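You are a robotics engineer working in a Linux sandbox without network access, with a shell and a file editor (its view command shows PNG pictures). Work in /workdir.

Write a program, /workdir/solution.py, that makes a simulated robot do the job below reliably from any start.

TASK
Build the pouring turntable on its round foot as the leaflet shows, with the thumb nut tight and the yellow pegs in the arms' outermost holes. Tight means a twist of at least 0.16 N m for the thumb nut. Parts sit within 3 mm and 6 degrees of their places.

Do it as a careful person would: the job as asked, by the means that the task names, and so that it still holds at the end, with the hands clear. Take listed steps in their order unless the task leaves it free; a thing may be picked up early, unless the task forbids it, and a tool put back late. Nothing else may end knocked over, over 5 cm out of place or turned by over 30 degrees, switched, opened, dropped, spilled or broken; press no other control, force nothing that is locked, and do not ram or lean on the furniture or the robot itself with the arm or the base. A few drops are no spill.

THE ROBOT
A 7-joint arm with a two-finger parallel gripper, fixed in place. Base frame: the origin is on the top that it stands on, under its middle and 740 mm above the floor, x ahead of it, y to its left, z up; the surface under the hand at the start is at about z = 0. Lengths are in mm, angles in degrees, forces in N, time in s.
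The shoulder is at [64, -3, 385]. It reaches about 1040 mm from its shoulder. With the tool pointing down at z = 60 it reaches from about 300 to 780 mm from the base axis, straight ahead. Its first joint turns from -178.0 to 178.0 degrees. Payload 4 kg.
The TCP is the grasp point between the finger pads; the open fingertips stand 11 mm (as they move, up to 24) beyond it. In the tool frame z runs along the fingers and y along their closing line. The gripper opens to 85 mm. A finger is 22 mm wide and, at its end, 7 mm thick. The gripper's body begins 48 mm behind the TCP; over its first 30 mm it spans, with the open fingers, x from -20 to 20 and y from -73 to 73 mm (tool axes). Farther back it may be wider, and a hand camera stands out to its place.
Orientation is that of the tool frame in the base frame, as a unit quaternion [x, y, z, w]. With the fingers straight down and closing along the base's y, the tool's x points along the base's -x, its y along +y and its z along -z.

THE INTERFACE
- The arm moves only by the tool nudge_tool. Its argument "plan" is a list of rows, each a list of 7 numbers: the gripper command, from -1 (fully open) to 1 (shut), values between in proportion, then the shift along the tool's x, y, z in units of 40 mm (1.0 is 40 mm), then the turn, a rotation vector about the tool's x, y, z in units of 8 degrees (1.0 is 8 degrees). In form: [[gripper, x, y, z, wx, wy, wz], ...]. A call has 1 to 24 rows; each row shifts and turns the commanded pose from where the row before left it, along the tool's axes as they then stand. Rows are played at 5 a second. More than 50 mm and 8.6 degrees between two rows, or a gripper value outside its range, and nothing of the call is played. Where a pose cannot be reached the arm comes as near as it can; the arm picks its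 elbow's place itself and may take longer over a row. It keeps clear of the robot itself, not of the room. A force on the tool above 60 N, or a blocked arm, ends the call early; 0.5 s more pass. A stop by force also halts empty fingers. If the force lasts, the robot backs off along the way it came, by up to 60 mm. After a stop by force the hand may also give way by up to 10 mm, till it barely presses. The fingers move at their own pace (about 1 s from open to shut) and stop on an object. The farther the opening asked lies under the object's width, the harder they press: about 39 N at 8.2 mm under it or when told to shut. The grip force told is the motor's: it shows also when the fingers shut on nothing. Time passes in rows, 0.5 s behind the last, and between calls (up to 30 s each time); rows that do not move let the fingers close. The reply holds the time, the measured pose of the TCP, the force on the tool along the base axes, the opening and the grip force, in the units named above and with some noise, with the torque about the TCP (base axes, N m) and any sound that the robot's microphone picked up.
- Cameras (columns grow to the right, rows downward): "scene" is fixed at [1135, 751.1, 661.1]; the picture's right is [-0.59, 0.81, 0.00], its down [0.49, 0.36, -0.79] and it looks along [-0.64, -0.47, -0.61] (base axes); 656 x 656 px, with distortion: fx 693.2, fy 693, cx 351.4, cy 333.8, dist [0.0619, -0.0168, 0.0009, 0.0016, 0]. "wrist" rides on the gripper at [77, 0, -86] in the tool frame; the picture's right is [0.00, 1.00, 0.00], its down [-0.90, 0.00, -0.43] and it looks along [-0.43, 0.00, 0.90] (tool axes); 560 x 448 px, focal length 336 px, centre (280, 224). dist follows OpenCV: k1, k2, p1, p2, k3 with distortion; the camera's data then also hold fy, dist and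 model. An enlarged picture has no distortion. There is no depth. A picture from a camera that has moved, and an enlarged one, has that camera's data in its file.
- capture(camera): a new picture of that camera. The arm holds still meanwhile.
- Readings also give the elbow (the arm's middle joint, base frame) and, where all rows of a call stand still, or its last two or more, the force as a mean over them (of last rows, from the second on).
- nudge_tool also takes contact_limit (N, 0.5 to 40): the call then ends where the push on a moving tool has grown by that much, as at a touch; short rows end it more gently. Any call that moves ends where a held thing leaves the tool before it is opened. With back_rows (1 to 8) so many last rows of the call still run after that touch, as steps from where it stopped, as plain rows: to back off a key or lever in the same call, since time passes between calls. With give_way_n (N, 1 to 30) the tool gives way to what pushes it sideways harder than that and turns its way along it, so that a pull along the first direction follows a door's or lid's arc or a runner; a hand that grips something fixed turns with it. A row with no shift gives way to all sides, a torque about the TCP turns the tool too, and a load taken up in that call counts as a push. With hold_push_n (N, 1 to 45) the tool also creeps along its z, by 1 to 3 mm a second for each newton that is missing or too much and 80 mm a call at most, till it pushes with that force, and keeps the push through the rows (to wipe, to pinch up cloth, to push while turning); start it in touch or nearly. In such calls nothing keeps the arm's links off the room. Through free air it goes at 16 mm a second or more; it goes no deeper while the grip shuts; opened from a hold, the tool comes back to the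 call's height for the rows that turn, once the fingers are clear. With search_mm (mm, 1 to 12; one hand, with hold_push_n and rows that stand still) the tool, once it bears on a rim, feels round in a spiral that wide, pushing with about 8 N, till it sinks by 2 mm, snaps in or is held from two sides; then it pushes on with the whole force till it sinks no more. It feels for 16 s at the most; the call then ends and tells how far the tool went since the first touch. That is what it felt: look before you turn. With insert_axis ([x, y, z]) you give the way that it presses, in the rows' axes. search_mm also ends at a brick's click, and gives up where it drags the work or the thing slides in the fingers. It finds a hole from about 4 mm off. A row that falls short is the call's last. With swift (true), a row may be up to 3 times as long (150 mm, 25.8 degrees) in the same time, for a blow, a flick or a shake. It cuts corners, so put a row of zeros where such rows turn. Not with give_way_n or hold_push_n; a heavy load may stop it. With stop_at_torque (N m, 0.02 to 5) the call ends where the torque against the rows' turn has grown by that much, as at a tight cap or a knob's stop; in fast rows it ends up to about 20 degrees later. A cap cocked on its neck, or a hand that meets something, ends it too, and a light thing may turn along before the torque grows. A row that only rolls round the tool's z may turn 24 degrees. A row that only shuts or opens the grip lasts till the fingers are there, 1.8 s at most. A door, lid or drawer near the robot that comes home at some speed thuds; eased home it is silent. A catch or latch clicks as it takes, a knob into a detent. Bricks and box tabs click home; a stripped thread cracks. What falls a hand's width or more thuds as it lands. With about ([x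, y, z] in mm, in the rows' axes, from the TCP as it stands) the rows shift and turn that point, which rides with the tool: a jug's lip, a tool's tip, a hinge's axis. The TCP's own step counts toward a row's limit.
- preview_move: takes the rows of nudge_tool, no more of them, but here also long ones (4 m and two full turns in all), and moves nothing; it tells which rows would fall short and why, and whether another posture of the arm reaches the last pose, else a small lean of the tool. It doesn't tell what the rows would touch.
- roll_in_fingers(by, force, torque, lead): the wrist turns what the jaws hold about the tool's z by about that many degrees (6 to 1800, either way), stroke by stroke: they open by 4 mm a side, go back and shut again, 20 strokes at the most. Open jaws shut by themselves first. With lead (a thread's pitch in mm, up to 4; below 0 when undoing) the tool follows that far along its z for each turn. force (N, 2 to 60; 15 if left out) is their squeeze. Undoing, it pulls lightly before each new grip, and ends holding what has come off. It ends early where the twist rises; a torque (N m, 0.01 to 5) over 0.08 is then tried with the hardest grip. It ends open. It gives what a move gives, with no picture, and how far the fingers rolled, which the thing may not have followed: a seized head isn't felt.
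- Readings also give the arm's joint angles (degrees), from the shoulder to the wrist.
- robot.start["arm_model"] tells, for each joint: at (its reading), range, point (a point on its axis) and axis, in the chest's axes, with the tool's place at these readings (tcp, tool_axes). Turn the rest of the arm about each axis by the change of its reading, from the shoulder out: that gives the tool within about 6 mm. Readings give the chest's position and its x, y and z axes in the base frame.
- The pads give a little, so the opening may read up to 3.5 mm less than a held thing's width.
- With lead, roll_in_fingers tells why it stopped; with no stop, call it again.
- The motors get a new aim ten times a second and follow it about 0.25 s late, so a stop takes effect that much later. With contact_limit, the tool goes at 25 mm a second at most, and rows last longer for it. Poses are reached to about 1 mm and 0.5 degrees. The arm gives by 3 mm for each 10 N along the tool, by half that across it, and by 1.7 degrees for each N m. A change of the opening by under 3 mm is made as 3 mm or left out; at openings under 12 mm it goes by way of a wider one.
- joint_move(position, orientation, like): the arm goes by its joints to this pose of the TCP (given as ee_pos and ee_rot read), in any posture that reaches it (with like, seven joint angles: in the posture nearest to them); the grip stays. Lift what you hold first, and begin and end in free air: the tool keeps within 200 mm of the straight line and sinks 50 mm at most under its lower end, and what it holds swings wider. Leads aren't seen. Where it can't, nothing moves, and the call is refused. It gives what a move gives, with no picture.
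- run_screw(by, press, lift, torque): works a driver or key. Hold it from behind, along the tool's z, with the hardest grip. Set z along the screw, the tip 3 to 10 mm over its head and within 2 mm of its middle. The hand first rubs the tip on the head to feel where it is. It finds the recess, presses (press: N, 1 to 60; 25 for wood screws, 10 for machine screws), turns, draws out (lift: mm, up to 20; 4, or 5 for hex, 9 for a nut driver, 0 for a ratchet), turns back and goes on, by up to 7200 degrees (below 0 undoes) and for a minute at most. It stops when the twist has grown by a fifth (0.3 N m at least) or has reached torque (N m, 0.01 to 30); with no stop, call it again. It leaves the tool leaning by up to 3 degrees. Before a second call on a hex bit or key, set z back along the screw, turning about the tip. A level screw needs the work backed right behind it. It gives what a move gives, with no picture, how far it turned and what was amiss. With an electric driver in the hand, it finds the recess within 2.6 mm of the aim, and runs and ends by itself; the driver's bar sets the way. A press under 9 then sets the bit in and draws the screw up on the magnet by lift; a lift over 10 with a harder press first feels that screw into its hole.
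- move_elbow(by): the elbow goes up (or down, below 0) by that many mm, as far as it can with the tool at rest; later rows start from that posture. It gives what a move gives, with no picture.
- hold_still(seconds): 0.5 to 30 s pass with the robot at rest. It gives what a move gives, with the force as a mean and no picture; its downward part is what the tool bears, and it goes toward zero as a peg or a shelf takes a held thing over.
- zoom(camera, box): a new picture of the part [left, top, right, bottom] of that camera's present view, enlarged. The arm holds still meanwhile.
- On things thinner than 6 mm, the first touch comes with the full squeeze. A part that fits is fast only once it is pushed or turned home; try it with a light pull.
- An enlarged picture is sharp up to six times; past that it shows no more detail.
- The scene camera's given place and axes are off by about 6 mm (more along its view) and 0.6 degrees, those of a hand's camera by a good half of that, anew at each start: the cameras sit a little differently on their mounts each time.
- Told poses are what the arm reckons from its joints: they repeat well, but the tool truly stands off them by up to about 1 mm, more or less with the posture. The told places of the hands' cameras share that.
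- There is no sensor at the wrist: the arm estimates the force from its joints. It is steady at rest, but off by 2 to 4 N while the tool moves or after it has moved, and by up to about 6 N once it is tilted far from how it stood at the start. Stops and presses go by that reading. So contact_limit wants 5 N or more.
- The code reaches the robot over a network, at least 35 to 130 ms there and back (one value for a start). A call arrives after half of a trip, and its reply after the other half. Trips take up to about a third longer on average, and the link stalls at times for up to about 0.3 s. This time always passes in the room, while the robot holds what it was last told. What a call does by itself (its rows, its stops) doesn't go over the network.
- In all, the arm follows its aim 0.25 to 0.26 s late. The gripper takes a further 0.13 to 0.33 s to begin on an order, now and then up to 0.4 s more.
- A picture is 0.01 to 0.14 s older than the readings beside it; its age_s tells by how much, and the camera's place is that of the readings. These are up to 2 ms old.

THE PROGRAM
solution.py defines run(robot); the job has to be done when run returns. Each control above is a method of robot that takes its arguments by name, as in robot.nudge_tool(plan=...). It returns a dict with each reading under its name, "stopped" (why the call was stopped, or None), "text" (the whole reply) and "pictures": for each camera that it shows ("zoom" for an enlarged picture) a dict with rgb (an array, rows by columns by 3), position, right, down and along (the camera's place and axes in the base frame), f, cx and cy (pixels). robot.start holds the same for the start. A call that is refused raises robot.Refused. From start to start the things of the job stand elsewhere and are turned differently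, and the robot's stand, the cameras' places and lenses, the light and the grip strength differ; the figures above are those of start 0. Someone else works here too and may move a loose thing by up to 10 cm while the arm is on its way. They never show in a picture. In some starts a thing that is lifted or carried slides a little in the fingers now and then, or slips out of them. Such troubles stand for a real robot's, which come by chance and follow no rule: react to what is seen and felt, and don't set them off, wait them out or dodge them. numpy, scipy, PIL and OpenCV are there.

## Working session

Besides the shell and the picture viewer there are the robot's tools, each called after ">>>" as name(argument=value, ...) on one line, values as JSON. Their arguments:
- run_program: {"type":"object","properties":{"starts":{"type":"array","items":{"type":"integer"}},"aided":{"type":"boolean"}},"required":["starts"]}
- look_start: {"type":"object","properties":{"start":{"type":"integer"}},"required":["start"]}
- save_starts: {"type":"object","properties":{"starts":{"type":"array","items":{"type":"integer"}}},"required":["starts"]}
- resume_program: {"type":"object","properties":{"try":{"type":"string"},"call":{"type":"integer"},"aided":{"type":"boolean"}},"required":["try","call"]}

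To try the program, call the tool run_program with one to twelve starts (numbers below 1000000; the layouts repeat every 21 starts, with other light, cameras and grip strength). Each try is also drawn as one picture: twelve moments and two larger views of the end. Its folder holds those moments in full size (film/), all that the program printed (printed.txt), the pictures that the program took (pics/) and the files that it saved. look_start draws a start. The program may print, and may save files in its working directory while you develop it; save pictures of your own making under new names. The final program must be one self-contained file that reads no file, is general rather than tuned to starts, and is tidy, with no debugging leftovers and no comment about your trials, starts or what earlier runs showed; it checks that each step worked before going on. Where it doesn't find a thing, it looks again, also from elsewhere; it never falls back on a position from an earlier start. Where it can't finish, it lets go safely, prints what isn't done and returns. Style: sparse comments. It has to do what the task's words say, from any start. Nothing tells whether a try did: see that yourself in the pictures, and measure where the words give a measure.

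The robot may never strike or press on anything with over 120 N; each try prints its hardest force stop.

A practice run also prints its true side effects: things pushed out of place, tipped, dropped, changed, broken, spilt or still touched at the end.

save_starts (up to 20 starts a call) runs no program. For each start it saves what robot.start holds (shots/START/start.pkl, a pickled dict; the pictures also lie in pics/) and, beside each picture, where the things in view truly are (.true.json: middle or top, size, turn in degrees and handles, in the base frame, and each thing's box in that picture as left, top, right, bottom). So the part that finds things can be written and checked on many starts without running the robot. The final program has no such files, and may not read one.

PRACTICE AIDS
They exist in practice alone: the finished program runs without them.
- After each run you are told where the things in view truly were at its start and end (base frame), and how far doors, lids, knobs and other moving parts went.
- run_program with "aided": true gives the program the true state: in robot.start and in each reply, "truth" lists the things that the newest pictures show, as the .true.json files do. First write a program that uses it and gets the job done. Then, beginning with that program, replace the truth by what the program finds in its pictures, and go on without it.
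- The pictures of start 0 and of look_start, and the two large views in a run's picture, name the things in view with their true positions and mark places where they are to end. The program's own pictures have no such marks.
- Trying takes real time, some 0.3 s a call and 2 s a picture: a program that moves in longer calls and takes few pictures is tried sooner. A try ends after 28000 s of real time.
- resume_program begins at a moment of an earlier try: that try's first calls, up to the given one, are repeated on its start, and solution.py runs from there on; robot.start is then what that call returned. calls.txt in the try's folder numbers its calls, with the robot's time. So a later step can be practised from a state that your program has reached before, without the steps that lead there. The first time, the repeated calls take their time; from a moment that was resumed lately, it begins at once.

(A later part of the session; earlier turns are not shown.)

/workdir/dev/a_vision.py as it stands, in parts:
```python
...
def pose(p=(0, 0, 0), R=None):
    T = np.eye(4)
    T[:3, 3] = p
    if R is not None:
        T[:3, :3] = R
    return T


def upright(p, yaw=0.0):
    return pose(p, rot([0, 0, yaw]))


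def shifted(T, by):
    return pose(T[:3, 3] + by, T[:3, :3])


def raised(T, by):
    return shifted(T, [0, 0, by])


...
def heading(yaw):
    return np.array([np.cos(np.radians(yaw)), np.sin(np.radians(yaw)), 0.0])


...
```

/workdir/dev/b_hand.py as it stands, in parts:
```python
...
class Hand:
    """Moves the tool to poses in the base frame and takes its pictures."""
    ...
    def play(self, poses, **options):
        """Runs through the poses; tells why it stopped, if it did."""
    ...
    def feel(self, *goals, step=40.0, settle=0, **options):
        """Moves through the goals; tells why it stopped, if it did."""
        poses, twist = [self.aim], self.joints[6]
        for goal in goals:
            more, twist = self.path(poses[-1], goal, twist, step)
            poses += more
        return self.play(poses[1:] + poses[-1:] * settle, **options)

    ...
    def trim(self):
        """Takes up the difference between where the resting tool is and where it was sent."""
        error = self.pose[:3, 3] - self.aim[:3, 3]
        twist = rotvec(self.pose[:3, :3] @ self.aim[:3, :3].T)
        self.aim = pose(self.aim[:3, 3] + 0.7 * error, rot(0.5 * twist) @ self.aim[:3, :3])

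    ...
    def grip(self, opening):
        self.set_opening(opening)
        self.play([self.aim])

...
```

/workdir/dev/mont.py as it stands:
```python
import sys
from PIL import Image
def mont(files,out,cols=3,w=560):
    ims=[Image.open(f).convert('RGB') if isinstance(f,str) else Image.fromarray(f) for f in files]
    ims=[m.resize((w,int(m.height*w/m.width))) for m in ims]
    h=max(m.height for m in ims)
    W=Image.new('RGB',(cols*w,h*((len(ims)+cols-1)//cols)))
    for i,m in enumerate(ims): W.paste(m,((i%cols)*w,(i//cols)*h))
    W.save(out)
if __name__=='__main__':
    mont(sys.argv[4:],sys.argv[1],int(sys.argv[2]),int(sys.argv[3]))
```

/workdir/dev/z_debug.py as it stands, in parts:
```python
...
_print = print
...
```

```bash
cd /workdir; python3 dev/mont.py /tmp/m.png 3 480 runs/007_start0/o011.jpg runs/007_start0/o012.jpg runs/007_start0/o013.jpg runs/007_start0/o014.jpg runs/007_start0/o016.jpg runs/007_start4/o005.jpg;  grep -n -A30 'picked thrust' runs/007_start4/log.txt | cut -c1-330; grep '^\*' runs/007_start0/log.txt | tail -24; head -30 runs/007_start4/log.txt | cut -c1-200
```

```text
68:* picked thrust bearing 35.1 [-0.6   0.33  0.43] lean 0.0 bend 10.6
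69-  >> t 59.2 [226.1, 344.1, 58.9] yaw 64 F [-1.4, 1.9, -1.2] w 35.1 j [63, 46, 0, 119, 1, 14, -1] 
70-  >> t 62.4 [387.9, 197.3, 141.4] yaw 63 F [0.2, 0.5, 0.7] w 35.1 j [29, 34, -1, 117, 2, 27, 30] 
71-  [v12 t=62.4 real=44 off=[-1.    0.03  0.08] noise=0.032 light=136]
72-    scan v12 thrust bearing: [388. 197. 127.]@-1=0.87
73-    fit v12 thrust bearing: [388.13 197.17 126.66] yaw -1.0 tilt 0.6 score 0.99 [1.   0.97]
74-    fit v12 thrust bearing: [388.24 197.38 126.96] yaw -1.0 tilt 0.2 score 0.98 [1.   0.95]
75-* held thrust bearing expected [-0.02  0.   14.67] moved [ 0.35  0.43 -0.23] [-0.02 -0.03  0.  ] 0.98
76-  [v13 t=62.4 real=45 off=[-1.    0.03 -0.01] noise=0.024 light=107]
77-    scan v13 spindle: [401. 224. 104.]@0=0.85
78-    fit v13 spindle: [401.02 224.27 104.  ] yaw 0.0 tilt 0.0 score 1.00 [1. 1. 1. 1.]
79-  >> t 64.0 [400.8, 224.3, 137.7] yaw 63 F [-1.2, 1.0, -0.6] w 35.1 j [31, 37, -1, 113, 2, 29, 28] 
80-  >> t 65.5 [400.5, 223.5, 131.2] yaw 63 F [0.6, 0.9, 0.0] w 35.1 j [31, 37, -1, 113, 2, 28, 28] 
81-* entry error [ 0.   -0.67] [ 0.02 -0.03 -0.17]
82-  >> t 67.6 [401.2, 224.2, 112.5] yaw 63 F [1.9, 1.7, -0.8] w 35.1 j [32, 40, -1, 114, 2, 25, 27] !! ["stopped in row 7: the force on the tool changed by as much as was asked; the commanded pose now lies on the row's line, as far along as the tool got"]
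83-* down thrust bearing left [ 0.7   0.03 47.06] short 0 True
84-  >> t 76.9 [399.9, 222.5, 111.1] yaw 64 F [0.1, -0.3, 0.8] w 34.5 j [30, 40, -2, 115, 3, 23, 28] !! ['the tool went since the first touch: [-1.0, -1.8, -1.4]', 'stopped in row 3: it sank and bears again, or is held from two sides; the commanded pose is now the measured one']
85-* searched [-0.6  -1.67 45.66]
86-  >> t 78.0 [400.0, 222.6, 111.0] yaw 64 F [0.8, -0.3, 0.5] w 34.5 j [30, 40, -2, 115, 3, 23, 28] !! ["stopped in row 3: the force on the tool changed by as much as was asked; the commanded pose now lies on the row's line, as far along as the tool got"]
87-* down again [-0.5  -1.57 45.56]
88-PRINT thrust bearing: the thrust bearing did not go down
89-  >> t 79.3 [400.0, 222.8, 175.7] yaw 64 F [-1.3, 0.3, 0.5] w 34.5 j [29, 31, -4, 113, 2, 33, 28] 
90-  >> t 80.9 [386.7, 196.9, 141.2] yaw 63 F [-0.5, 1.7, 0.6] w 34.5 j [28, 34, -2, 118, 3, 27, 28] 
91-  [v14 t=80.9 real=68 off=[-0.93  0.02 -0.01] noise=0.032 light=129]
92-    scan v14 thrust bearing: [387. 197. 127.]@-1=0.85
93-    fit v14 thrust bearing: [387.29 197.56 127.  ] yaw -0.9 tilt 0.7 score 0.95 [1.  0.9]
94-    fit v14 thrust bearing: [387.44 197.84 127.41] yaw -0.9 tilt 0.2 score 0.95 [1.  0.9]
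95-* held thrust bearing expected [ 0.33  0.43 14.44] moved [ 0.96 -0.   -0.56] [-0.02 -0.03  0.  ] 0.95
96-  [v15 t=80.9 real=68 off=[-0.93  0.02 -0.01] noise=0.024 light=101]
97-    scan v15 spindle: [401. 224. 104.]@0=0.85
98-    fit v15 spindle: [400.86 224.22 104.  ] yaw 0.0 tilt 0.0 score 1.00 [1. 1. 1. 1.]
* entry error [0.55 0.12] [-0.08  0.11  0.08]
* down thrust bearing left [ 0.95  1.02 49.69] short 0 True
* searched [ 0.55  0.62 47.69]
* down again [ 0.45  0.62 46.09]
* held thrust bearing expected [ 0.99  0.04 12.32] moved [-0.25  0.01 -0.57] [-0.   -0.03  0.  ] 0.94
* entry error [-0.74 -0.22] [-0.06  0.28 -0.19]
* down thrust bearing left [ 0.46  0.68 48.76] short 0 True
* searched [ 0.56  0.48 47.96]
* down again [ 0.56  0.48 47.96]
* held thrust bearing expected [ 0.75  0.05 11.74] moved [-0.18 -0.01  0.19] [ 0.01 -0.03  0.  ] 0.93
* entry error [0.62 0.13] [-0.19  0.24 -0.35]
* down thrust bearing left [ 0.92  0.93 48.77] short 0 True
* searched [ 0.72  1.33 48.27]
* down again [ 0.82  1.33 48.27]
* held thrust bearing expected [ 0.57  0.04 11.93] moved [-0.22  0.    0.26] [-0.   -0.03  0.  ] 0.94
* entry error [-0.07  0.51] [-0.15 -0.1  -0.09]
* down thrust bearing left [ 1.03  0.81 48.4 ] short 0 True
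* searched [ 0.63  0.01 48.2 ]
* down again [ 0.73  0.01 48.2 ]
* held thrust bearing expected [ 0.35  0.04 12.2 ] moved [-0.07 -0.01  0.1 ] [ 0.01 -0.04  0.  ] 0.94
* entry error [0.11 0.19] [ 0.12  0.1  -0.11]
* down thrust bearing left [ 0.91  0.59 49.4 ] short 0 True
* searched [ 0.51  1.09 48.2 ]
* down again [ 0.51  1.09 48.2 ]
  >> t 0.0 [542.1, -35.1, 327.9] yaw 180 F [0.0, 0.0, 0.0] w 85.2 j [23, 32, 45, 86, -23, 71, -154] 
  >> t 5.4 [555.6, 215.9, 327.2] yaw 11 F [1.5, 1.5, -1.3] w 85.2 j [22, 35, -2, 72, 2, 73, -14] 
  >> t 8.7 [560.6, 319.9, 324.5] yaw 90 F [-1.1, -1.3, 1.8] w 85.2 j [23, 44, -20, 57, 14, 80, 48] 
  [v1 t=8.7 real=4 off=[-0.98  0.26 -0.25] noise=0.049 light=156]
  >> t 11.8 [229.5, 339.7, 325.4] yaw 90 F [-0.5, 1.7, -0.4] w 85.2 j [41, 17, -28, 104, 9, 61, 16] 
  [v2 t=11.8 real=6 off=[-1.34  0.07  0.07] noise=0.058 light=167]
    scan v1 foot: [397. 219. 104.]@0=0.81 [407. 236. 104.]@0=0.44
    scan v2 foot: [408. 218. 104.]@0=0.77 [399. 235. 104.]@0=0.41
  >> t 14.8 [398.0, 219.5, 244.0] yaw 90 F [1.2, -0.5, -1.0] w 85.2 j [18, 26, -20, 108, 11, 47, 45] 
  [v3 t=14.8 real=8 off=[-1.36  0.26  0.15] noise=0.023 light=108]
    scan v3 spindle: [403. 222. 104.]@0=0.82
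    fit v3 spindle: [402.92 223.55 108.56] yaw -0.0 tilt 0.0 score 1.00 [1. 1. 1. 1.]
  >> t 18.9 [402.6, 224.1, 139.0] yaw 170 F [-0.7, 0.3, 0.5] w 85.2 j [10, 42, -32, 112, 37, 36, 102] 
  [v4 t=18.9 real=10 off=[-1.37  0.23  0.25] noise=0.023 light=83]
    scan v4 spindle: [407. 226. 104.]@0=0.63
    fit v4 spindle: [407.45 226.1  102.85] yaw 0.0 tilt 0.0 score 0.69 [0.53 0.95 0.8  0.5 ]
  >> t 22.6 [408.4, 226.3, 138.9] yaw 80 F [1.0, -0.2, -0.3] w 85.2 j [26, 37, -8, 111, 9, 30, 38] 
  [v5 t=22.6 real=12 off=[-1.09  0.34 -0.  ] noise=0.023 light=115]
    scan v5 spindle: [402. 217. 104.]@0=0.69
    fit v5 spindle: [401.41 216.61 102.41] yaw 0.0 tilt 0.0 score 0.74 [0.4  0.8  0.8  0.97]
  >> t 26.3 [400.4, 216.1, 138.5] yaw -10 F [0.1, 0.5, 0.9] w 85.2 j [42, 36, 14, 114, -18, 30, -24] 
  [v6 t=26.3 real=14 off=[-1.41 -0.17  0.14] noise=0.024 light=92]
    scan v6 spindle: [394. 224. 104.]@0=0.61
    fit v6 spindle: [393.54 224.17 102.8 ] yaw 0.0 tilt 0.0 score 0.65 [0.47 0.85 0.6  0.66]
* calibration [ -2.4   -3.46   8.95   0.03   0.04   0.23 400.71 224.6  104.17] [ 0.01  0.01 -0.03  0.18 -0.14 -0.23  0.15  0.03]
    scan v1 brass spacer: [744. 262.  21.]@0=0.70 [659. 291.  21.]@0=0.54
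    scan v2 brass spacer: [226. 413.  21.]@0=0.97 [141. 418.  21.]@0=0.46
  >> t 30.5 [226.8, 413.3, 94.5] yaw 68 F [0.7, -0.9, 0.8] w 54.3 j [67, 45, -1, 106, 2, 28, -1] 
  [v7 t=30.5 real=17 off=[-0.94  0.11  0.05] noise=0.028 light=156]
    scan v7 brass spacer: [226. 414.  21.]@0=0.99
```

View /tmp/m.png

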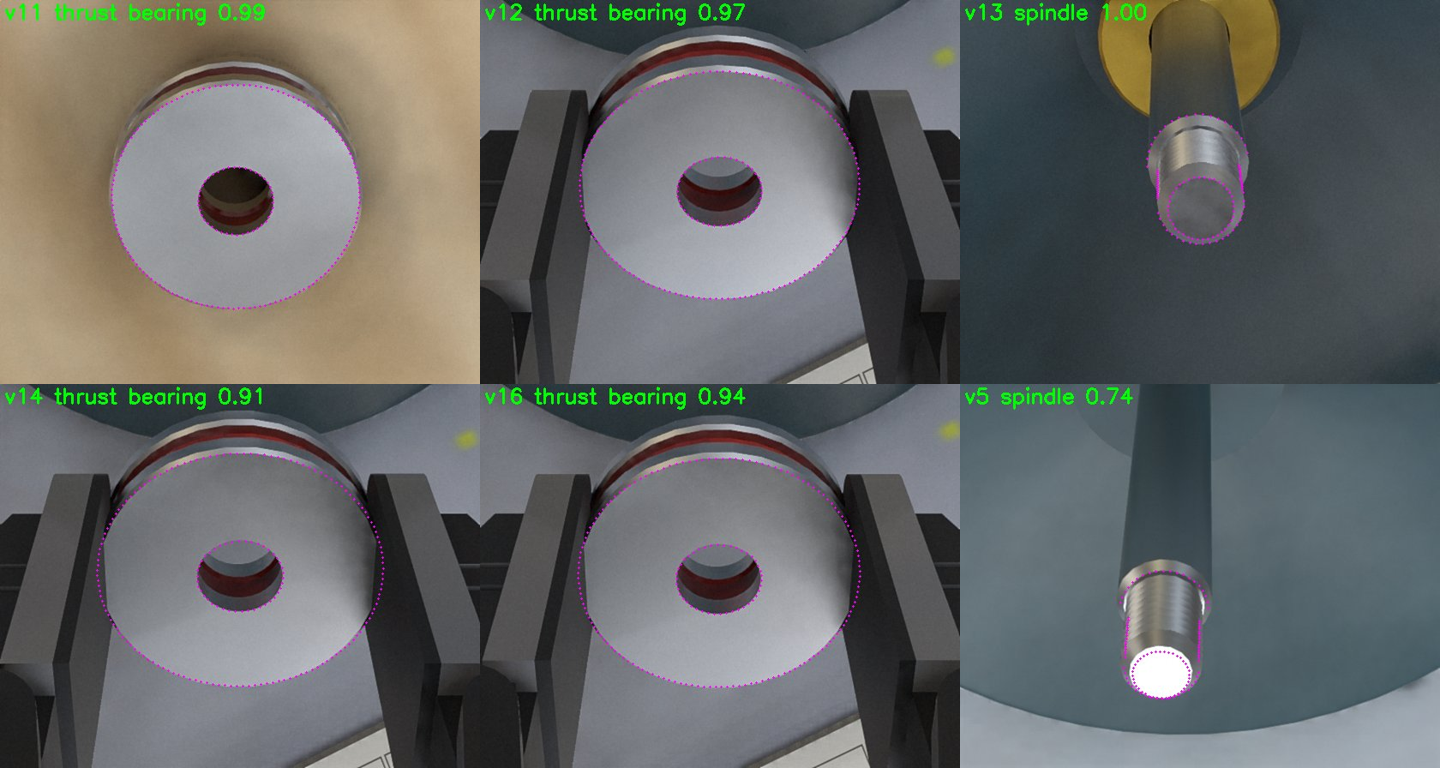

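```bash
cd /workdir; grep -n -E ' (59.0|60.6|62.5) s' runs/007_start0/calls.txt; cat > dev/x_base.py <<'E'

def F(hand):
    t = hand.reply['text']
    m = [l for l in t.split('\n') if l.startswith('mean force')]
    return f"pos {hand.pose[:3,3].round(2)} F {m[0][11:] if m else hand.reply['ft_force']} T {hand.reply['torque']} w {hand.opening}"

def bare_hand(robot):
    import pickle
    s0 = pickle.load(open('/workdir/shots/0/start.pkl', 'rb'))
    st = dict(robot.start); st['arm_model'] = s0['arm_model']; st['pictures'] = s0['pictures']
    class R:
        start = st
        def __getattr__(self, k): return getattr(robot, k)
    return Hand(R())
E
cat > dev/x1.py <<'E'
def run(robot):
    hand = bare_hand(robot); hand.command = 1.0
    T0 = hand.pose.copy()
    _print(F(hand))
    for z in (120, 118, 117, 116, 115, 114, 113, 112, 111, 110, 109, 108, 106, 104, 100, 96, 90):
        hand.feel(raised(T0, z - T0[2,3]), step=3, settle=3)
        _print(z, F(hand))
        if hand.reply['ft_force'][2] > 14: break
E
cat dev/a_vision.py dev/b_hand.py dev/c_job.py dev/z_debug.py dev/x_base.py dev/x1.py > solution.py
```

```text
37:37 59.0 s nudge_tool
38:38 60.6 s nudge_tool
39:39 62.5 s nudge_tool
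```

>>> resume_program(try="007_start0", call=38)

```text
start 0: the program ran to its end; ended at 79 s after 13 calls; force stops 0; side effects: sp bearing is still touched; picture: runs/008_start0/film.png
truly, at the start (base frame, mm): turntable foot middle [437.0, 211.0, 52.0], turned 170.0 degrees; brass spacer middle [273.0, 385.0, 15.0], turned 171.0 degrees; thrust bearing middle [262.0, 316.0, 15.0], turned 171.0 degrees; turntable hub middle [248.0, 227.0, 27.0], turned -169.0 degrees; drip guard middle [121.0, 251.0, 16.0], turned -179.0 degrees; short turntable arm middle [774.0, 273.0, 15.0], turned -74.0 degrees; long turntable arm middle [851.0, 295.0, 15.0], turned -74.0 degrees; steel washer middle [188.0, 403.0, 19.0], turned 171.0 degrees; canvas peg middle [658.0, 334.0, 34.0], turned -164.0 degrees; canvas peg middle [674.0, 277.0, 34.0], turned -164.0 degrees; canvas peg middle [690.0, 219.0, 34.0], turned -164.0 degrees; canvas peg middle [707.0, 161.0, 34.0], turned -164.0 degrees; thumb nut middle [103.0, 401.0, 16.0], turned 171.0 degrees; parts board middle [174.0, 299.0, 9.0], turned 171.0 degrees
truly, at the end (base frame, mm): turntable foot middle [437.0, 211.0, 52.0], turned 170.0 degrees; brass spacer middle [437.0, 211.0, 34.0], turned 167.0 degrees; thrust bearing middle [437.0, 211.0, 93.0], turned 167.0 degrees; turntable hub middle [248.0, 227.0, 27.0], turned -169.0 degrees; drip guard middle [121.0, 251.0, 16.0], turned -179.0 degrees; short turntable arm middle [774.0, 273.0, 15.0], turned -74.0 degrees; long turntable arm middle [851.0, 295.0, 15.0], turned -74.0 degrees; steel washer middle [188.0, 403.0, 19.0], turned 171.0 degrees; canvas peg middle [658.0, 334.0, 34.0], turned -164.0 degrees; canvas peg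 middle [674.0, 277.0, 34.0], turned -164.0 degrees; canvas peg middle [690.0, 219.0, 34.0], turned -164.0 degrees; canvas peg middle [707.0, 161.0, 34.0], turned -164.0 degrees; thumb nut middle [103.0, 401.0, 16.0], turned 171.0 degrees; turntable leaflet middle [389.0, -65.0, 133.0], turned -175.0 degrees; parts board middle [174.0, 299.0, 9.0], turned 171.0 degrees; parts board middle [764.0, 270.0, 12.0], turned -164.0 degrees
pos [437.3 211.3 131.7] F  [1.36, -1.21, 0.59] T [0.21, 0.21, -0.06] w 35.3
120 pos [437.1 211.8 119.8] F  [0.85, -2.27, 0.7] T [0.41, 0.04, -0.08] w 35.3
118 pos [437.4 211.7 118.3] F  [0.58, -1.56, 0.8] T [0.21, 0.01, -0.12] w 35.3
117 pos [437.2 211.7 117.3] F  [-0.5, -1.17, 0.27] T [0.18, -0.12, -0.11] w 35.3
116 pos [437.2 211.8 116. ] F  [1.42, -0.68, 1.84] T [0.08, 0.14, -0.14] w 35.3
115 pos [437.1 212.  115. ] F  [1.54, -0.71, 1.69] T [0.07, 0.21, -0.09] w 34.1
114 pos [437.1 211.9 115. ] F  [1.65, -0.63, 1.59] T [0.09, 0.22, -0.1] w 34.1
113 pos [437.1 211.9 115. ] F  [1.07, -1.01, 4.19] T [0.04, 0.2, -0.1] w 34.1
112 pos [437.1 211.9 115. ] F  [0.5, -1.34, 6.45] T [0.04, 0.21, -0.1] w 34.1
111 pos [437.1 211.9 115. ] F  [-0.06, -1.65, 8.72] T [0.06, 0.23, -0.1] w 34.1
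110 pos [437.2 211.9 114.7] F  [-0.41, -1.91, 10.42] T [0.06, 0.24, -0.11] w 34.1
109 pos [437.6 211.6 113.7] F  [-0.88, -2.57, 10.54] T [0.15, 0.19, -0.11] w 34.1
108 pos [437.4 211.6 112.6] F  [-1.11, -2.42, 10.29] T [0.11, 0.16, -0.12] w 34.1
106 pos [437.4 211.6 112.6] F  [-2.13, -2.88, 14.42] T [0.09, 0.17, -0.13] w 34.1
```

```bash
cd /workdir; cat > dev/x1.py <<'E'
def run(robot):
    hand = bare_hand(robot); hand.command = 1.0
    T0 = hand.pose.copy()
    def at(dx, dy, z): return shifted(T0, [dx, dy, z - T0[2,3]])
    hand.feel(at(0, 0, 120), step=3, settle=3)
    for z in (120, 116.5):
      for d in ((1,0),(-1,0),(0,1),(0,-1)):
        hand.feel(at(3*d[0], 3*d[1], z), step=3, settle=3)
        _print(z, d, F(hand))
        hand.feel(at(0, 0, z), step=3, settle=1)
    for dx, dy in ((0,-.7),(.7,-.7),(.7,0),(0,0),(-.7,-.7)):
        hand.feel(at(dx, dy, 118), step=3, settle=3)
        a = hand.pose[:3,3].round(2)
        hand.feel(at(dx, dy, 108), step=3, settle=1, contact_limit=6)
        _print(dx, dy, a, F(hand))
        if hand.pose[2,3] < 110: break
    hand.grip(40)
    hand.feel(hand.aim, settle=3)
E
cat dev/a_vision.py dev/b_hand.py dev/c_job.py dev/z_debug.py dev/x_base.py dev/x1.py > solution.py
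```

```text
(no output)
```

>>> resume_program(try="007_start0", call=38)

```text
start 0: the program ran to its end; ended at 101 s after 29 calls; force stops 0; side effects: none; picture: runs/009_start0/film.png
truly, at the start (base frame, mm): turntable foot middle [437.0, 211.0, 52.0], turned 170.0 degrees; brass spacer middle [273.0, 385.0, 15.0], turned 171.0 degrees; thrust bearing middle [262.0, 316.0, 15.0], turned 171.0 degrees; turntable hub middle [248.0, 227.0, 27.0], turned -169.0 degrees; drip guard middle [121.0, 251.0, 16.0], turned -179.0 degrees; short turntable arm middle [774.0, 273.0, 15.0], turned -74.0 degrees; long turntable arm middle [851.0, 295.0, 15.0], turned -74.0 degrees; steel washer middle [188.0, 403.0, 19.0], turned 171.0 degrees; canvas peg middle [658.0, 334.0, 34.0], turned -164.0 degrees; canvas peg middle [674.0, 277.0, 34.0], turned -164.0 degrees; canvas peg middle [690.0, 219.0, 34.0], turned -164.0 degrees; canvas peg middle [707.0, 161.0, 34.0], turned -164.0 degrees; thumb nut middle [103.0, 401.0, 16.0], turned 171.0 degrees; parts board middle [174.0, 299.0, 9.0], turned 171.0 degrees
truly, at the end (base frame, mm): turntable foot middle [437.0, 211.0, 52.0], turned 170.0 degrees; brass spacer middle [437.0, 211.0, 34.0], turned 167.0 degrees; thrust bearing middle [437.0, 210.0, 95.0], turned 167.0 degrees; turntable hub middle [248.0, 227.0, 27.0], turned -169.0 degrees; drip guard middle [121.0, 251.0, 16.0], turned -179.0 degrees; short turntable arm middle [774.0, 273.0, 15.0], turned -74.0 degrees; long turntable arm middle [851.0, 295.0, 15.0], turned -74.0 degrees; steel washer middle [188.0, 403.0, 19.0], turned 171.0 degrees; canvas peg middle [658.0, 334.0, 34.0], turned -164.0 degrees; canvas peg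 middle [674.0, 277.0, 34.0], turned -164.0 degrees; canvas peg middle [690.0, 219.0, 34.0], turned -164.0 degrees; canvas peg middle [707.0, 161.0, 34.0], turned -164.0 degrees; thumb nut middle [103.0, 401.0, 16.0], turned 171.0 degrees; turntable leaflet middle [389.0, -65.0, 133.0], turned -175.0 degrees; parts board middle [174.0, 299.0, 9.0], turned 171.0 degrees; parts board middle [764.0, 270.0, 12.0], turned -164.0 degrees
120 (1, 0) pos [439.1 211.8 119.7] F  [-1.04, -1.54, -0.4] T [0.27, 0.21, -0.11] w 34.3
120 (-1, 0) pos [435.5 211.8 120.3] F  [4.4, -0.63, 0.57] T [0.27, 0.25, -0.15] w 34.3
120 (0, 1) pos [437.1 213.1 119.9] F  [-0.12, -4.16, 0.6] T [0.25, -0.02, -0.08] w 34.3
120 (0, -1) pos [437.2 210.  120.4] F  [1.56, 2.11, -1.29] T [0.26, 0.18, -0.19] w 34.3
116.5 (1, 0) pos [438.9 211.5 116.6] F  [-3.51, 0.07, 0.7] T [0.17, -0.14, -0.1] w 34.3
116.5 (-1, 0) pos [435.2 211.5 116.7] F  [3.3, -0.76, 0.17] T [0.18, 0.0, -0.08] w 34.3
116.5 (0, 1) pos [437.2 213.3 116.8] F  [-1.09, -3.53, 0.42] T [0.08, -0.06, 0.01] w 34.3
116.5 (0, -1) pos [437.5 209.8 116.7] F  [-0.64, 0.75, 0.58] T [0.32, -0.06, -0.02] w 34.3
0 -0.7 [437.6 211.1 118.2] pos [437.5 211.7 114.2] F [1.9, -0.1, -0.6] T [0.21, 0.11, 0.09] w 34.3
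0.7 -0.7 [437.5 210.1 118.4] pos [437.6 211.2 114.7] F [-0.8, 1.7, 0.6] T [0.13, 0.07, 0.02] w 34.3
0.7 0 [437.5 211.1 114.8] pos [437.5 211.  114.8] F [-0.9, 2.4, 1.2] T [0.05, 0.08, 0.05] w 34.3
0 0 [437.5 211.3 115. ] pos [437.4 211.3 115. ] F [0.3, 0.6, 1.2] T [0.05, 0.06, 0.0] w 34.3
-0.7 -0.7 [437.  209.7 118. ] pos [437.2 211.  114.7] F [1.1, -0.9, 1.1] T [0.26, 0.07, 0.06] w 34.3
```

```bash
cd /workdir; cat > dev/x1.py <<'E'
def run(robot):
    hand = bare_hand(robot); hand.command = 1.0
    T0 = hand.pose.copy()
    C = np.array([437.0, 211.1, 0])
    def at(dx, dy, z, yaw): return pose(C) @ upright([0,0,0], yaw) @ pose(-C) @ shifted(T0, [dx-.15, dy+.2, z - T0[2,3]])
    for yaw in (-14, -14, 0, 0, -7, -21, -28, -36, -50, 10):
        hand.feel(at(0, 0, 124, yaw), step=3, settle=3); hand.trim()
        hand.feel(at(0, 0, 119, yaw), step=3, settle=2); hand.trim()
        a = hand.pose[:3,3].round(2)
        hand.feel(at(0, 0, 100, yaw), step=3, settle=1, contact_limit=6)
        _print(yaw, a, F(hand))
    hand.feel(at(0, 0, 124, yaw), step=3, settle=3)
E
cat dev/a_vision.py dev/b_hand.py dev/c_job.py dev/z_debug.py dev/x_base.py dev/x1.py > solution.py
```

```text
(no output)
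```

>>> resume_program(try="007_start0", call=38)

```text
start 0: the program ran to its end; ended at 117 s after 31 calls; force stops 0; side effects: sp bearing is still touched; picture: runs/010_start0/film.png
truly, at the start (base frame, mm): turntable foot middle [437.0, 211.0, 52.0], turned 170.0 degrees; brass spacer middle [273.0, 385.0, 15.0], turned 171.0 degrees; thrust bearing middle [262.0, 316.0, 15.0], turned 171.0 degrees; turntable hub middle [248.0, 227.0, 27.0], turned -169.0 degrees; drip guard middle [121.0, 251.0, 16.0], turned -179.0 degrees; short turntable arm middle [774.0, 273.0, 15.0], turned -74.0 degrees; long turntable arm middle [851.0, 295.0, 15.0], turned -74.0 degrees; steel washer middle [188.0, 403.0, 19.0], turned 171.0 degrees; canvas peg middle [658.0, 334.0, 34.0], turned -164.0 degrees; canvas peg middle [674.0, 277.0, 34.0], turned -164.0 degrees; canvas peg middle [690.0, 219.0, 34.0], turned -164.0 degrees; canvas peg middle [707.0, 161.0, 34.0], turned -164.0 degrees; thumb nut middle [103.0, 401.0, 16.0], turned 171.0 degrees; parts board middle [174.0, 299.0, 9.0], turned 171.0 degrees
truly, at the end (base frame, mm): turntable foot middle [437.0, 211.0, 52.0], turned 170.0 degrees; brass spacer middle [437.0, 211.0, 34.0], turned 167.0 degrees; thrust bearing middle [436.0, 211.0, 104.0], turned 176.0 degrees; turntable hub middle [248.0, 227.0, 27.0], turned -169.0 degrees; drip guard middle [121.0, 251.0, 16.0], turned -179.0 degrees; short turntable arm middle [774.0, 273.0, 15.0], turned -74.0 degrees; long turntable arm middle [851.0, 295.0, 15.0], turned -74.0 degrees; steel washer middle [188.0, 403.0, 19.0], turned 171.0 degrees; canvas peg middle [658.0, 334.0, 34.0], turned -164.0 degrees; canvas peg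 middle [674.0, 277.0, 34.0], turned -164.0 degrees; canvas peg middle [690.0, 219.0, 34.0], turned -164.0 degrees; canvas peg middle [707.0, 161.0, 34.0], turned -164.0 degrees; thumb nut middle [103.0, 401.0, 16.0], turned 171.0 degrees; turntable leaflet middle [389.0, -65.0, 133.0], turned -175.0 degrees; parts board middle [174.0, 299.0, 9.0], turned 171.0 degrees; parts board middle [764.0, 270.0, 12.0], turned -164.0 degrees
-14 [437.7 211.  118.6] pos [437.2 211.7  99.6] F [1.4, -1.8, 1.0] T [0.26, 0.17, -0.04] w 34.3
-14 [437.4 211.6 119.2] pos [437.3 211.3 100.3] F [0.3, -0.6, 1.6] T [0.16, -0.07, -0.06] w 34.3
0 [437.3 211.3 119.5] pos [437.4 211.8 114.7] F [0.6, -0.9, 1.3] T [0.22, -0.11, -0.08] w 34.3
0 [436.7 211.4 119.2] pos [437.4 211.9 114. ] F [0.7, -1.1, -1.3] T [0.24, -0.02, -0.04] w 34.3
-7 [436.5 211.6 120.1] pos [437.3 211.3  99.7] F [-1.0, -0.3, -0.7] T [0.19, -0.23, -0.04] w 34.3
-21 [437.1 211.2 119.5] pos [437.5 211.2 114.9] F [-0.9, -0.4, 1.4] T [0.12, -0.3, -0.01] w 34.3
-28 [436.6 211.5 118.6] pos [437.7 210.8 114.7] F [1.2, -2.1, -0.4] T [0.53, -0.06, -0.01] w 34.3
-36 [437.3 211.3 119.6] pos [437.4 211.4  99.9] F [1.7, -1.7, -0.9] T [0.28, 0.14, 0.07] w 34.3
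-50 [437.4 211.9 118.7] pos [436.7 211.2 114.6] F [0.6, -0.1, 0.2] T [0.2, 0.1, 0.13] w 34.3
10 [436.9 211.5 119. ] pos [437.2 211.4 114.5] F [1.7, -1.1, 0.5] T [0.18, 0.21, 0.03] w 34.3
```

```bash
cd /workdir; cat > dev/x1.py <<'E'
def run(robot):
    hand = bare_hand(robot); hand.command = 1.0
    T0 = hand.pose.copy()
    C = np.array([437.0, 211.1, 0])
    def at(dx, dy, z, yaw): return pose(C) @ upright([0,0,0], yaw) @ pose(-C) @ shifted(T0, [dx-.15, dy+.2, z - T0[2,3]])
    for yaw, dx, dy in ((0, 0, 0), (0,.7,0), (0,-.7,0), (0,0,.7), (0,0,-.7), (-21,0,0), (-28,.5,.5), (-50,-.5,-.5), (-14,.7,-.7), (10,-.7,.7)):
        hand.feel(at(dx, dy, 124, yaw), step=3, settle=3); hand.trim()
        hand.feel(at(dx, dy, 119, yaw), step=3, settle=2); hand.trim()
        hand.feel(at(dx, dy, 105, yaw), step=3, settle=1, contact_limit=6)
        out = [f'{yaw} {dx} {dy}', hand.pose[:3,3].round(1)]
        for k in range(3):
            z = hand.pose[2,3]
            if z < 108: break
            ps = [shifted(at(dx, dy, z - 1.2, yaw), heading(45 * i) * (0.5 + 0.055 * i)) for i in range(23)]
            hand.play(ps + [at(dx, dy, z - 1.2, yaw)])
            out += ['circ', hand.pose[:3,3].round(1), hand.reply['ft_force']]
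            hand.feel(at(dx, dy, 105, yaw), step=3, settle=1, contact_limit=6)
            out += ['down', hand.pose[2,3].round(1)]
        _print(*out)
    hand.feel(at(0, 0, 124, yaw), step=3, settle=3)
E
cat dev/a_vision.py dev/b_hand.py dev/c_job.py dev/z_debug.py dev/x_base.py dev/x1.py > solution.py
```

```text
(no output)
```

>>> resume_program(try="007_start0", call=38)

```text
start 0: the program ran to its end; ended at 290 s after 87 calls; force stops 0; side effects: sp bearing is still touched; picture: runs/011_start0/film.png
truly, at the start (base frame, mm): turntable foot middle [437.0, 211.0, 52.0], turned 170.0 degrees; brass spacer middle [273.0, 385.0, 15.0], turned 171.0 degrees; thrust bearing middle [262.0, 316.0, 15.0], turned 171.0 degrees; turntable hub middle [248.0, 227.0, 27.0], turned -169.0 degrees; drip guard middle [121.0, 251.0, 16.0], turned -179.0 degrees; short turntable arm middle [774.0, 273.0, 15.0], turned -74.0 degrees; long turntable arm middle [851.0, 295.0, 15.0], turned -74.0 degrees; steel washer middle [188.0, 403.0, 19.0], turned 171.0 degrees; canvas peg middle [658.0, 334.0, 34.0], turned -164.0 degrees; canvas peg middle [674.0, 277.0, 34.0], turned -164.0 degrees; canvas peg middle [690.0, 219.0, 34.0], turned -164.0 degrees; canvas peg middle [707.0, 161.0, 34.0], turned -164.0 degrees; thumb nut middle [103.0, 401.0, 16.0], turned 171.0 degrees; parts board middle [174.0, 299.0, 9.0], turned 171.0 degrees
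truly, at the end (base frame, mm): turntable foot middle [436.0, 211.0, 52.0], turned 170.0 degrees; brass spacer middle [436.0, 211.0, 34.0], turned 168.0 degrees; thrust bearing middle [437.0, 210.0, 101.0], turned 177.0 degrees; turntable hub middle [248.0, 227.0, 27.0], turned -169.0 degrees; drip guard middle [121.0, 251.0, 16.0], turned -179.0 degrees; short turntable arm middle [774.0, 273.0, 15.0], turned -74.0 degrees; long turntable arm middle [851.0, 295.0, 15.0], turned -74.0 degrees; steel washer middle [188.0, 403.0, 19.0], turned 171.0 degrees; canvas peg middle [658.0, 334.0, 34.0], turned -164.0 degrees; canvas peg middle [674.0, 277.0, 34.0], turned -164.0 degrees; canvas peg middle [690.0, 219.0, 34.0], turned -164.0 degrees; canvas peg middle [707.0, 161.0, 34.0], turned -164.0 degrees; thumb nut middle [103.0, 401.0, 16.0], turned 171.0 degrees; turntable leaflet middle [389.0, -65.0, 133.0], turned -175.0 degrees; parts board middle [174.0, 299.0, 9.0], turned 171.0 degrees; parts board middle [764.0, 270.0, 12.0], turned -164.0 degrees
0 0 0 [437.2 211.7 115.1] circ [437.1 211.5 114.9] [2.4, -0.6, 4.7] down 114.6 circ [437.2 211.5 114.4] [2.1, -0.5, 4.4] down 114.3 circ [437.2 211.5 114.2] [1.8, 0.1, 3.7] down 113.2
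0 0.7 0 [437.4 211.4 114.6] circ [437.5 211.4 114.5] [-1.7, -2.2, 4.9] down 113.1 circ [437.6 211.5 113. ] [-2.3, -1.8, 2.8] down 113.0 circ [437.6 211.6 112.9] [-2.6, -2.7, 6.0] down 112.8
0 -0.7 0 [436.7 211.5 115. ] circ [436.7 211.3 114.9] [1.8, -1.7, 4.5] down 112.7 circ [436.9 211.3 112.7] [2.9, 0.1, 2.7] down 112.6 circ [437.  211.3 112.6] [3.6, -2.0, 2.7] down 112.6
0 0 0.7 [436.9 211.6 114.7] circ [437.  211.9 114.6] [2.1, -2.8, 4.0] down 113.9 circ [436.6 211.7 113.8] [0.5, -5.2, 2.2] down 113.8 circ [436.7 211.7 113.7] [-1.2, -6.9, 5.4] down 113.3
0 0 -0.7 [437.6 211.3 114.4] circ [437.2 211.1 114.3] [1.0, 1.6, 3.7] down 113.2 circ [437.  211.  113.3] [2.7, 0.5, -0.1] down 113.0 circ [437.  211.  112.9] [2.3, 1.2, 3.3] down 112.8
-21 0 0 [437.3 210.6 117.6] circ [437.3 211.  117.5] [1.2, -0.4, 4.3] down 115.7 circ [437.2 211.7 115.6] [-0.1, -0.5, 2.0] down 115.6 circ [437.2 211.6 115.6] [0.1, -0.6, 2.2] down 115.6
-28 0.5 0.5 [437.3 211.2 117.7] circ [437.5 211.  117.5] [-3.2, -3.0, 5.2] down 115.7 circ [437.5 211.2 115.8] [-3.9, -3.5, -0.5] down 115.8 circ [437.4 211.3 115.7] [-6.0, -5.1, 5.1] down 115.7
-50 -0.5 -0.5 [436.6 210.9 117.5] circ [436.7 211.1 117.4] [-0.1, -2.3, 7.2] down 115.7 circ [436.9 211.3 115.7] [1.9, -1.1, 4.1] down 115.7 circ [437.  211.5 115.7] [1.4, -3.1, 2.8] down 115.7
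-14 0.7 -0.7 [437.3 210.7 118.7] circ [437.4 210.9 117.8] [-2.3, -0.4, -0.1] down 105.0
10 -0.7 0.7 [436.5 211.8 117.6] circ [436.2 211.7 117.5] [2.8, -2.4, 5.3] down 116.1 circ [436.3 212.1 116.1] [0.1, -1.3, 1.5] down 116.1 circ [436.1 212.3 116. ] [0.8, -0.9, 4.2] down 116.0
```

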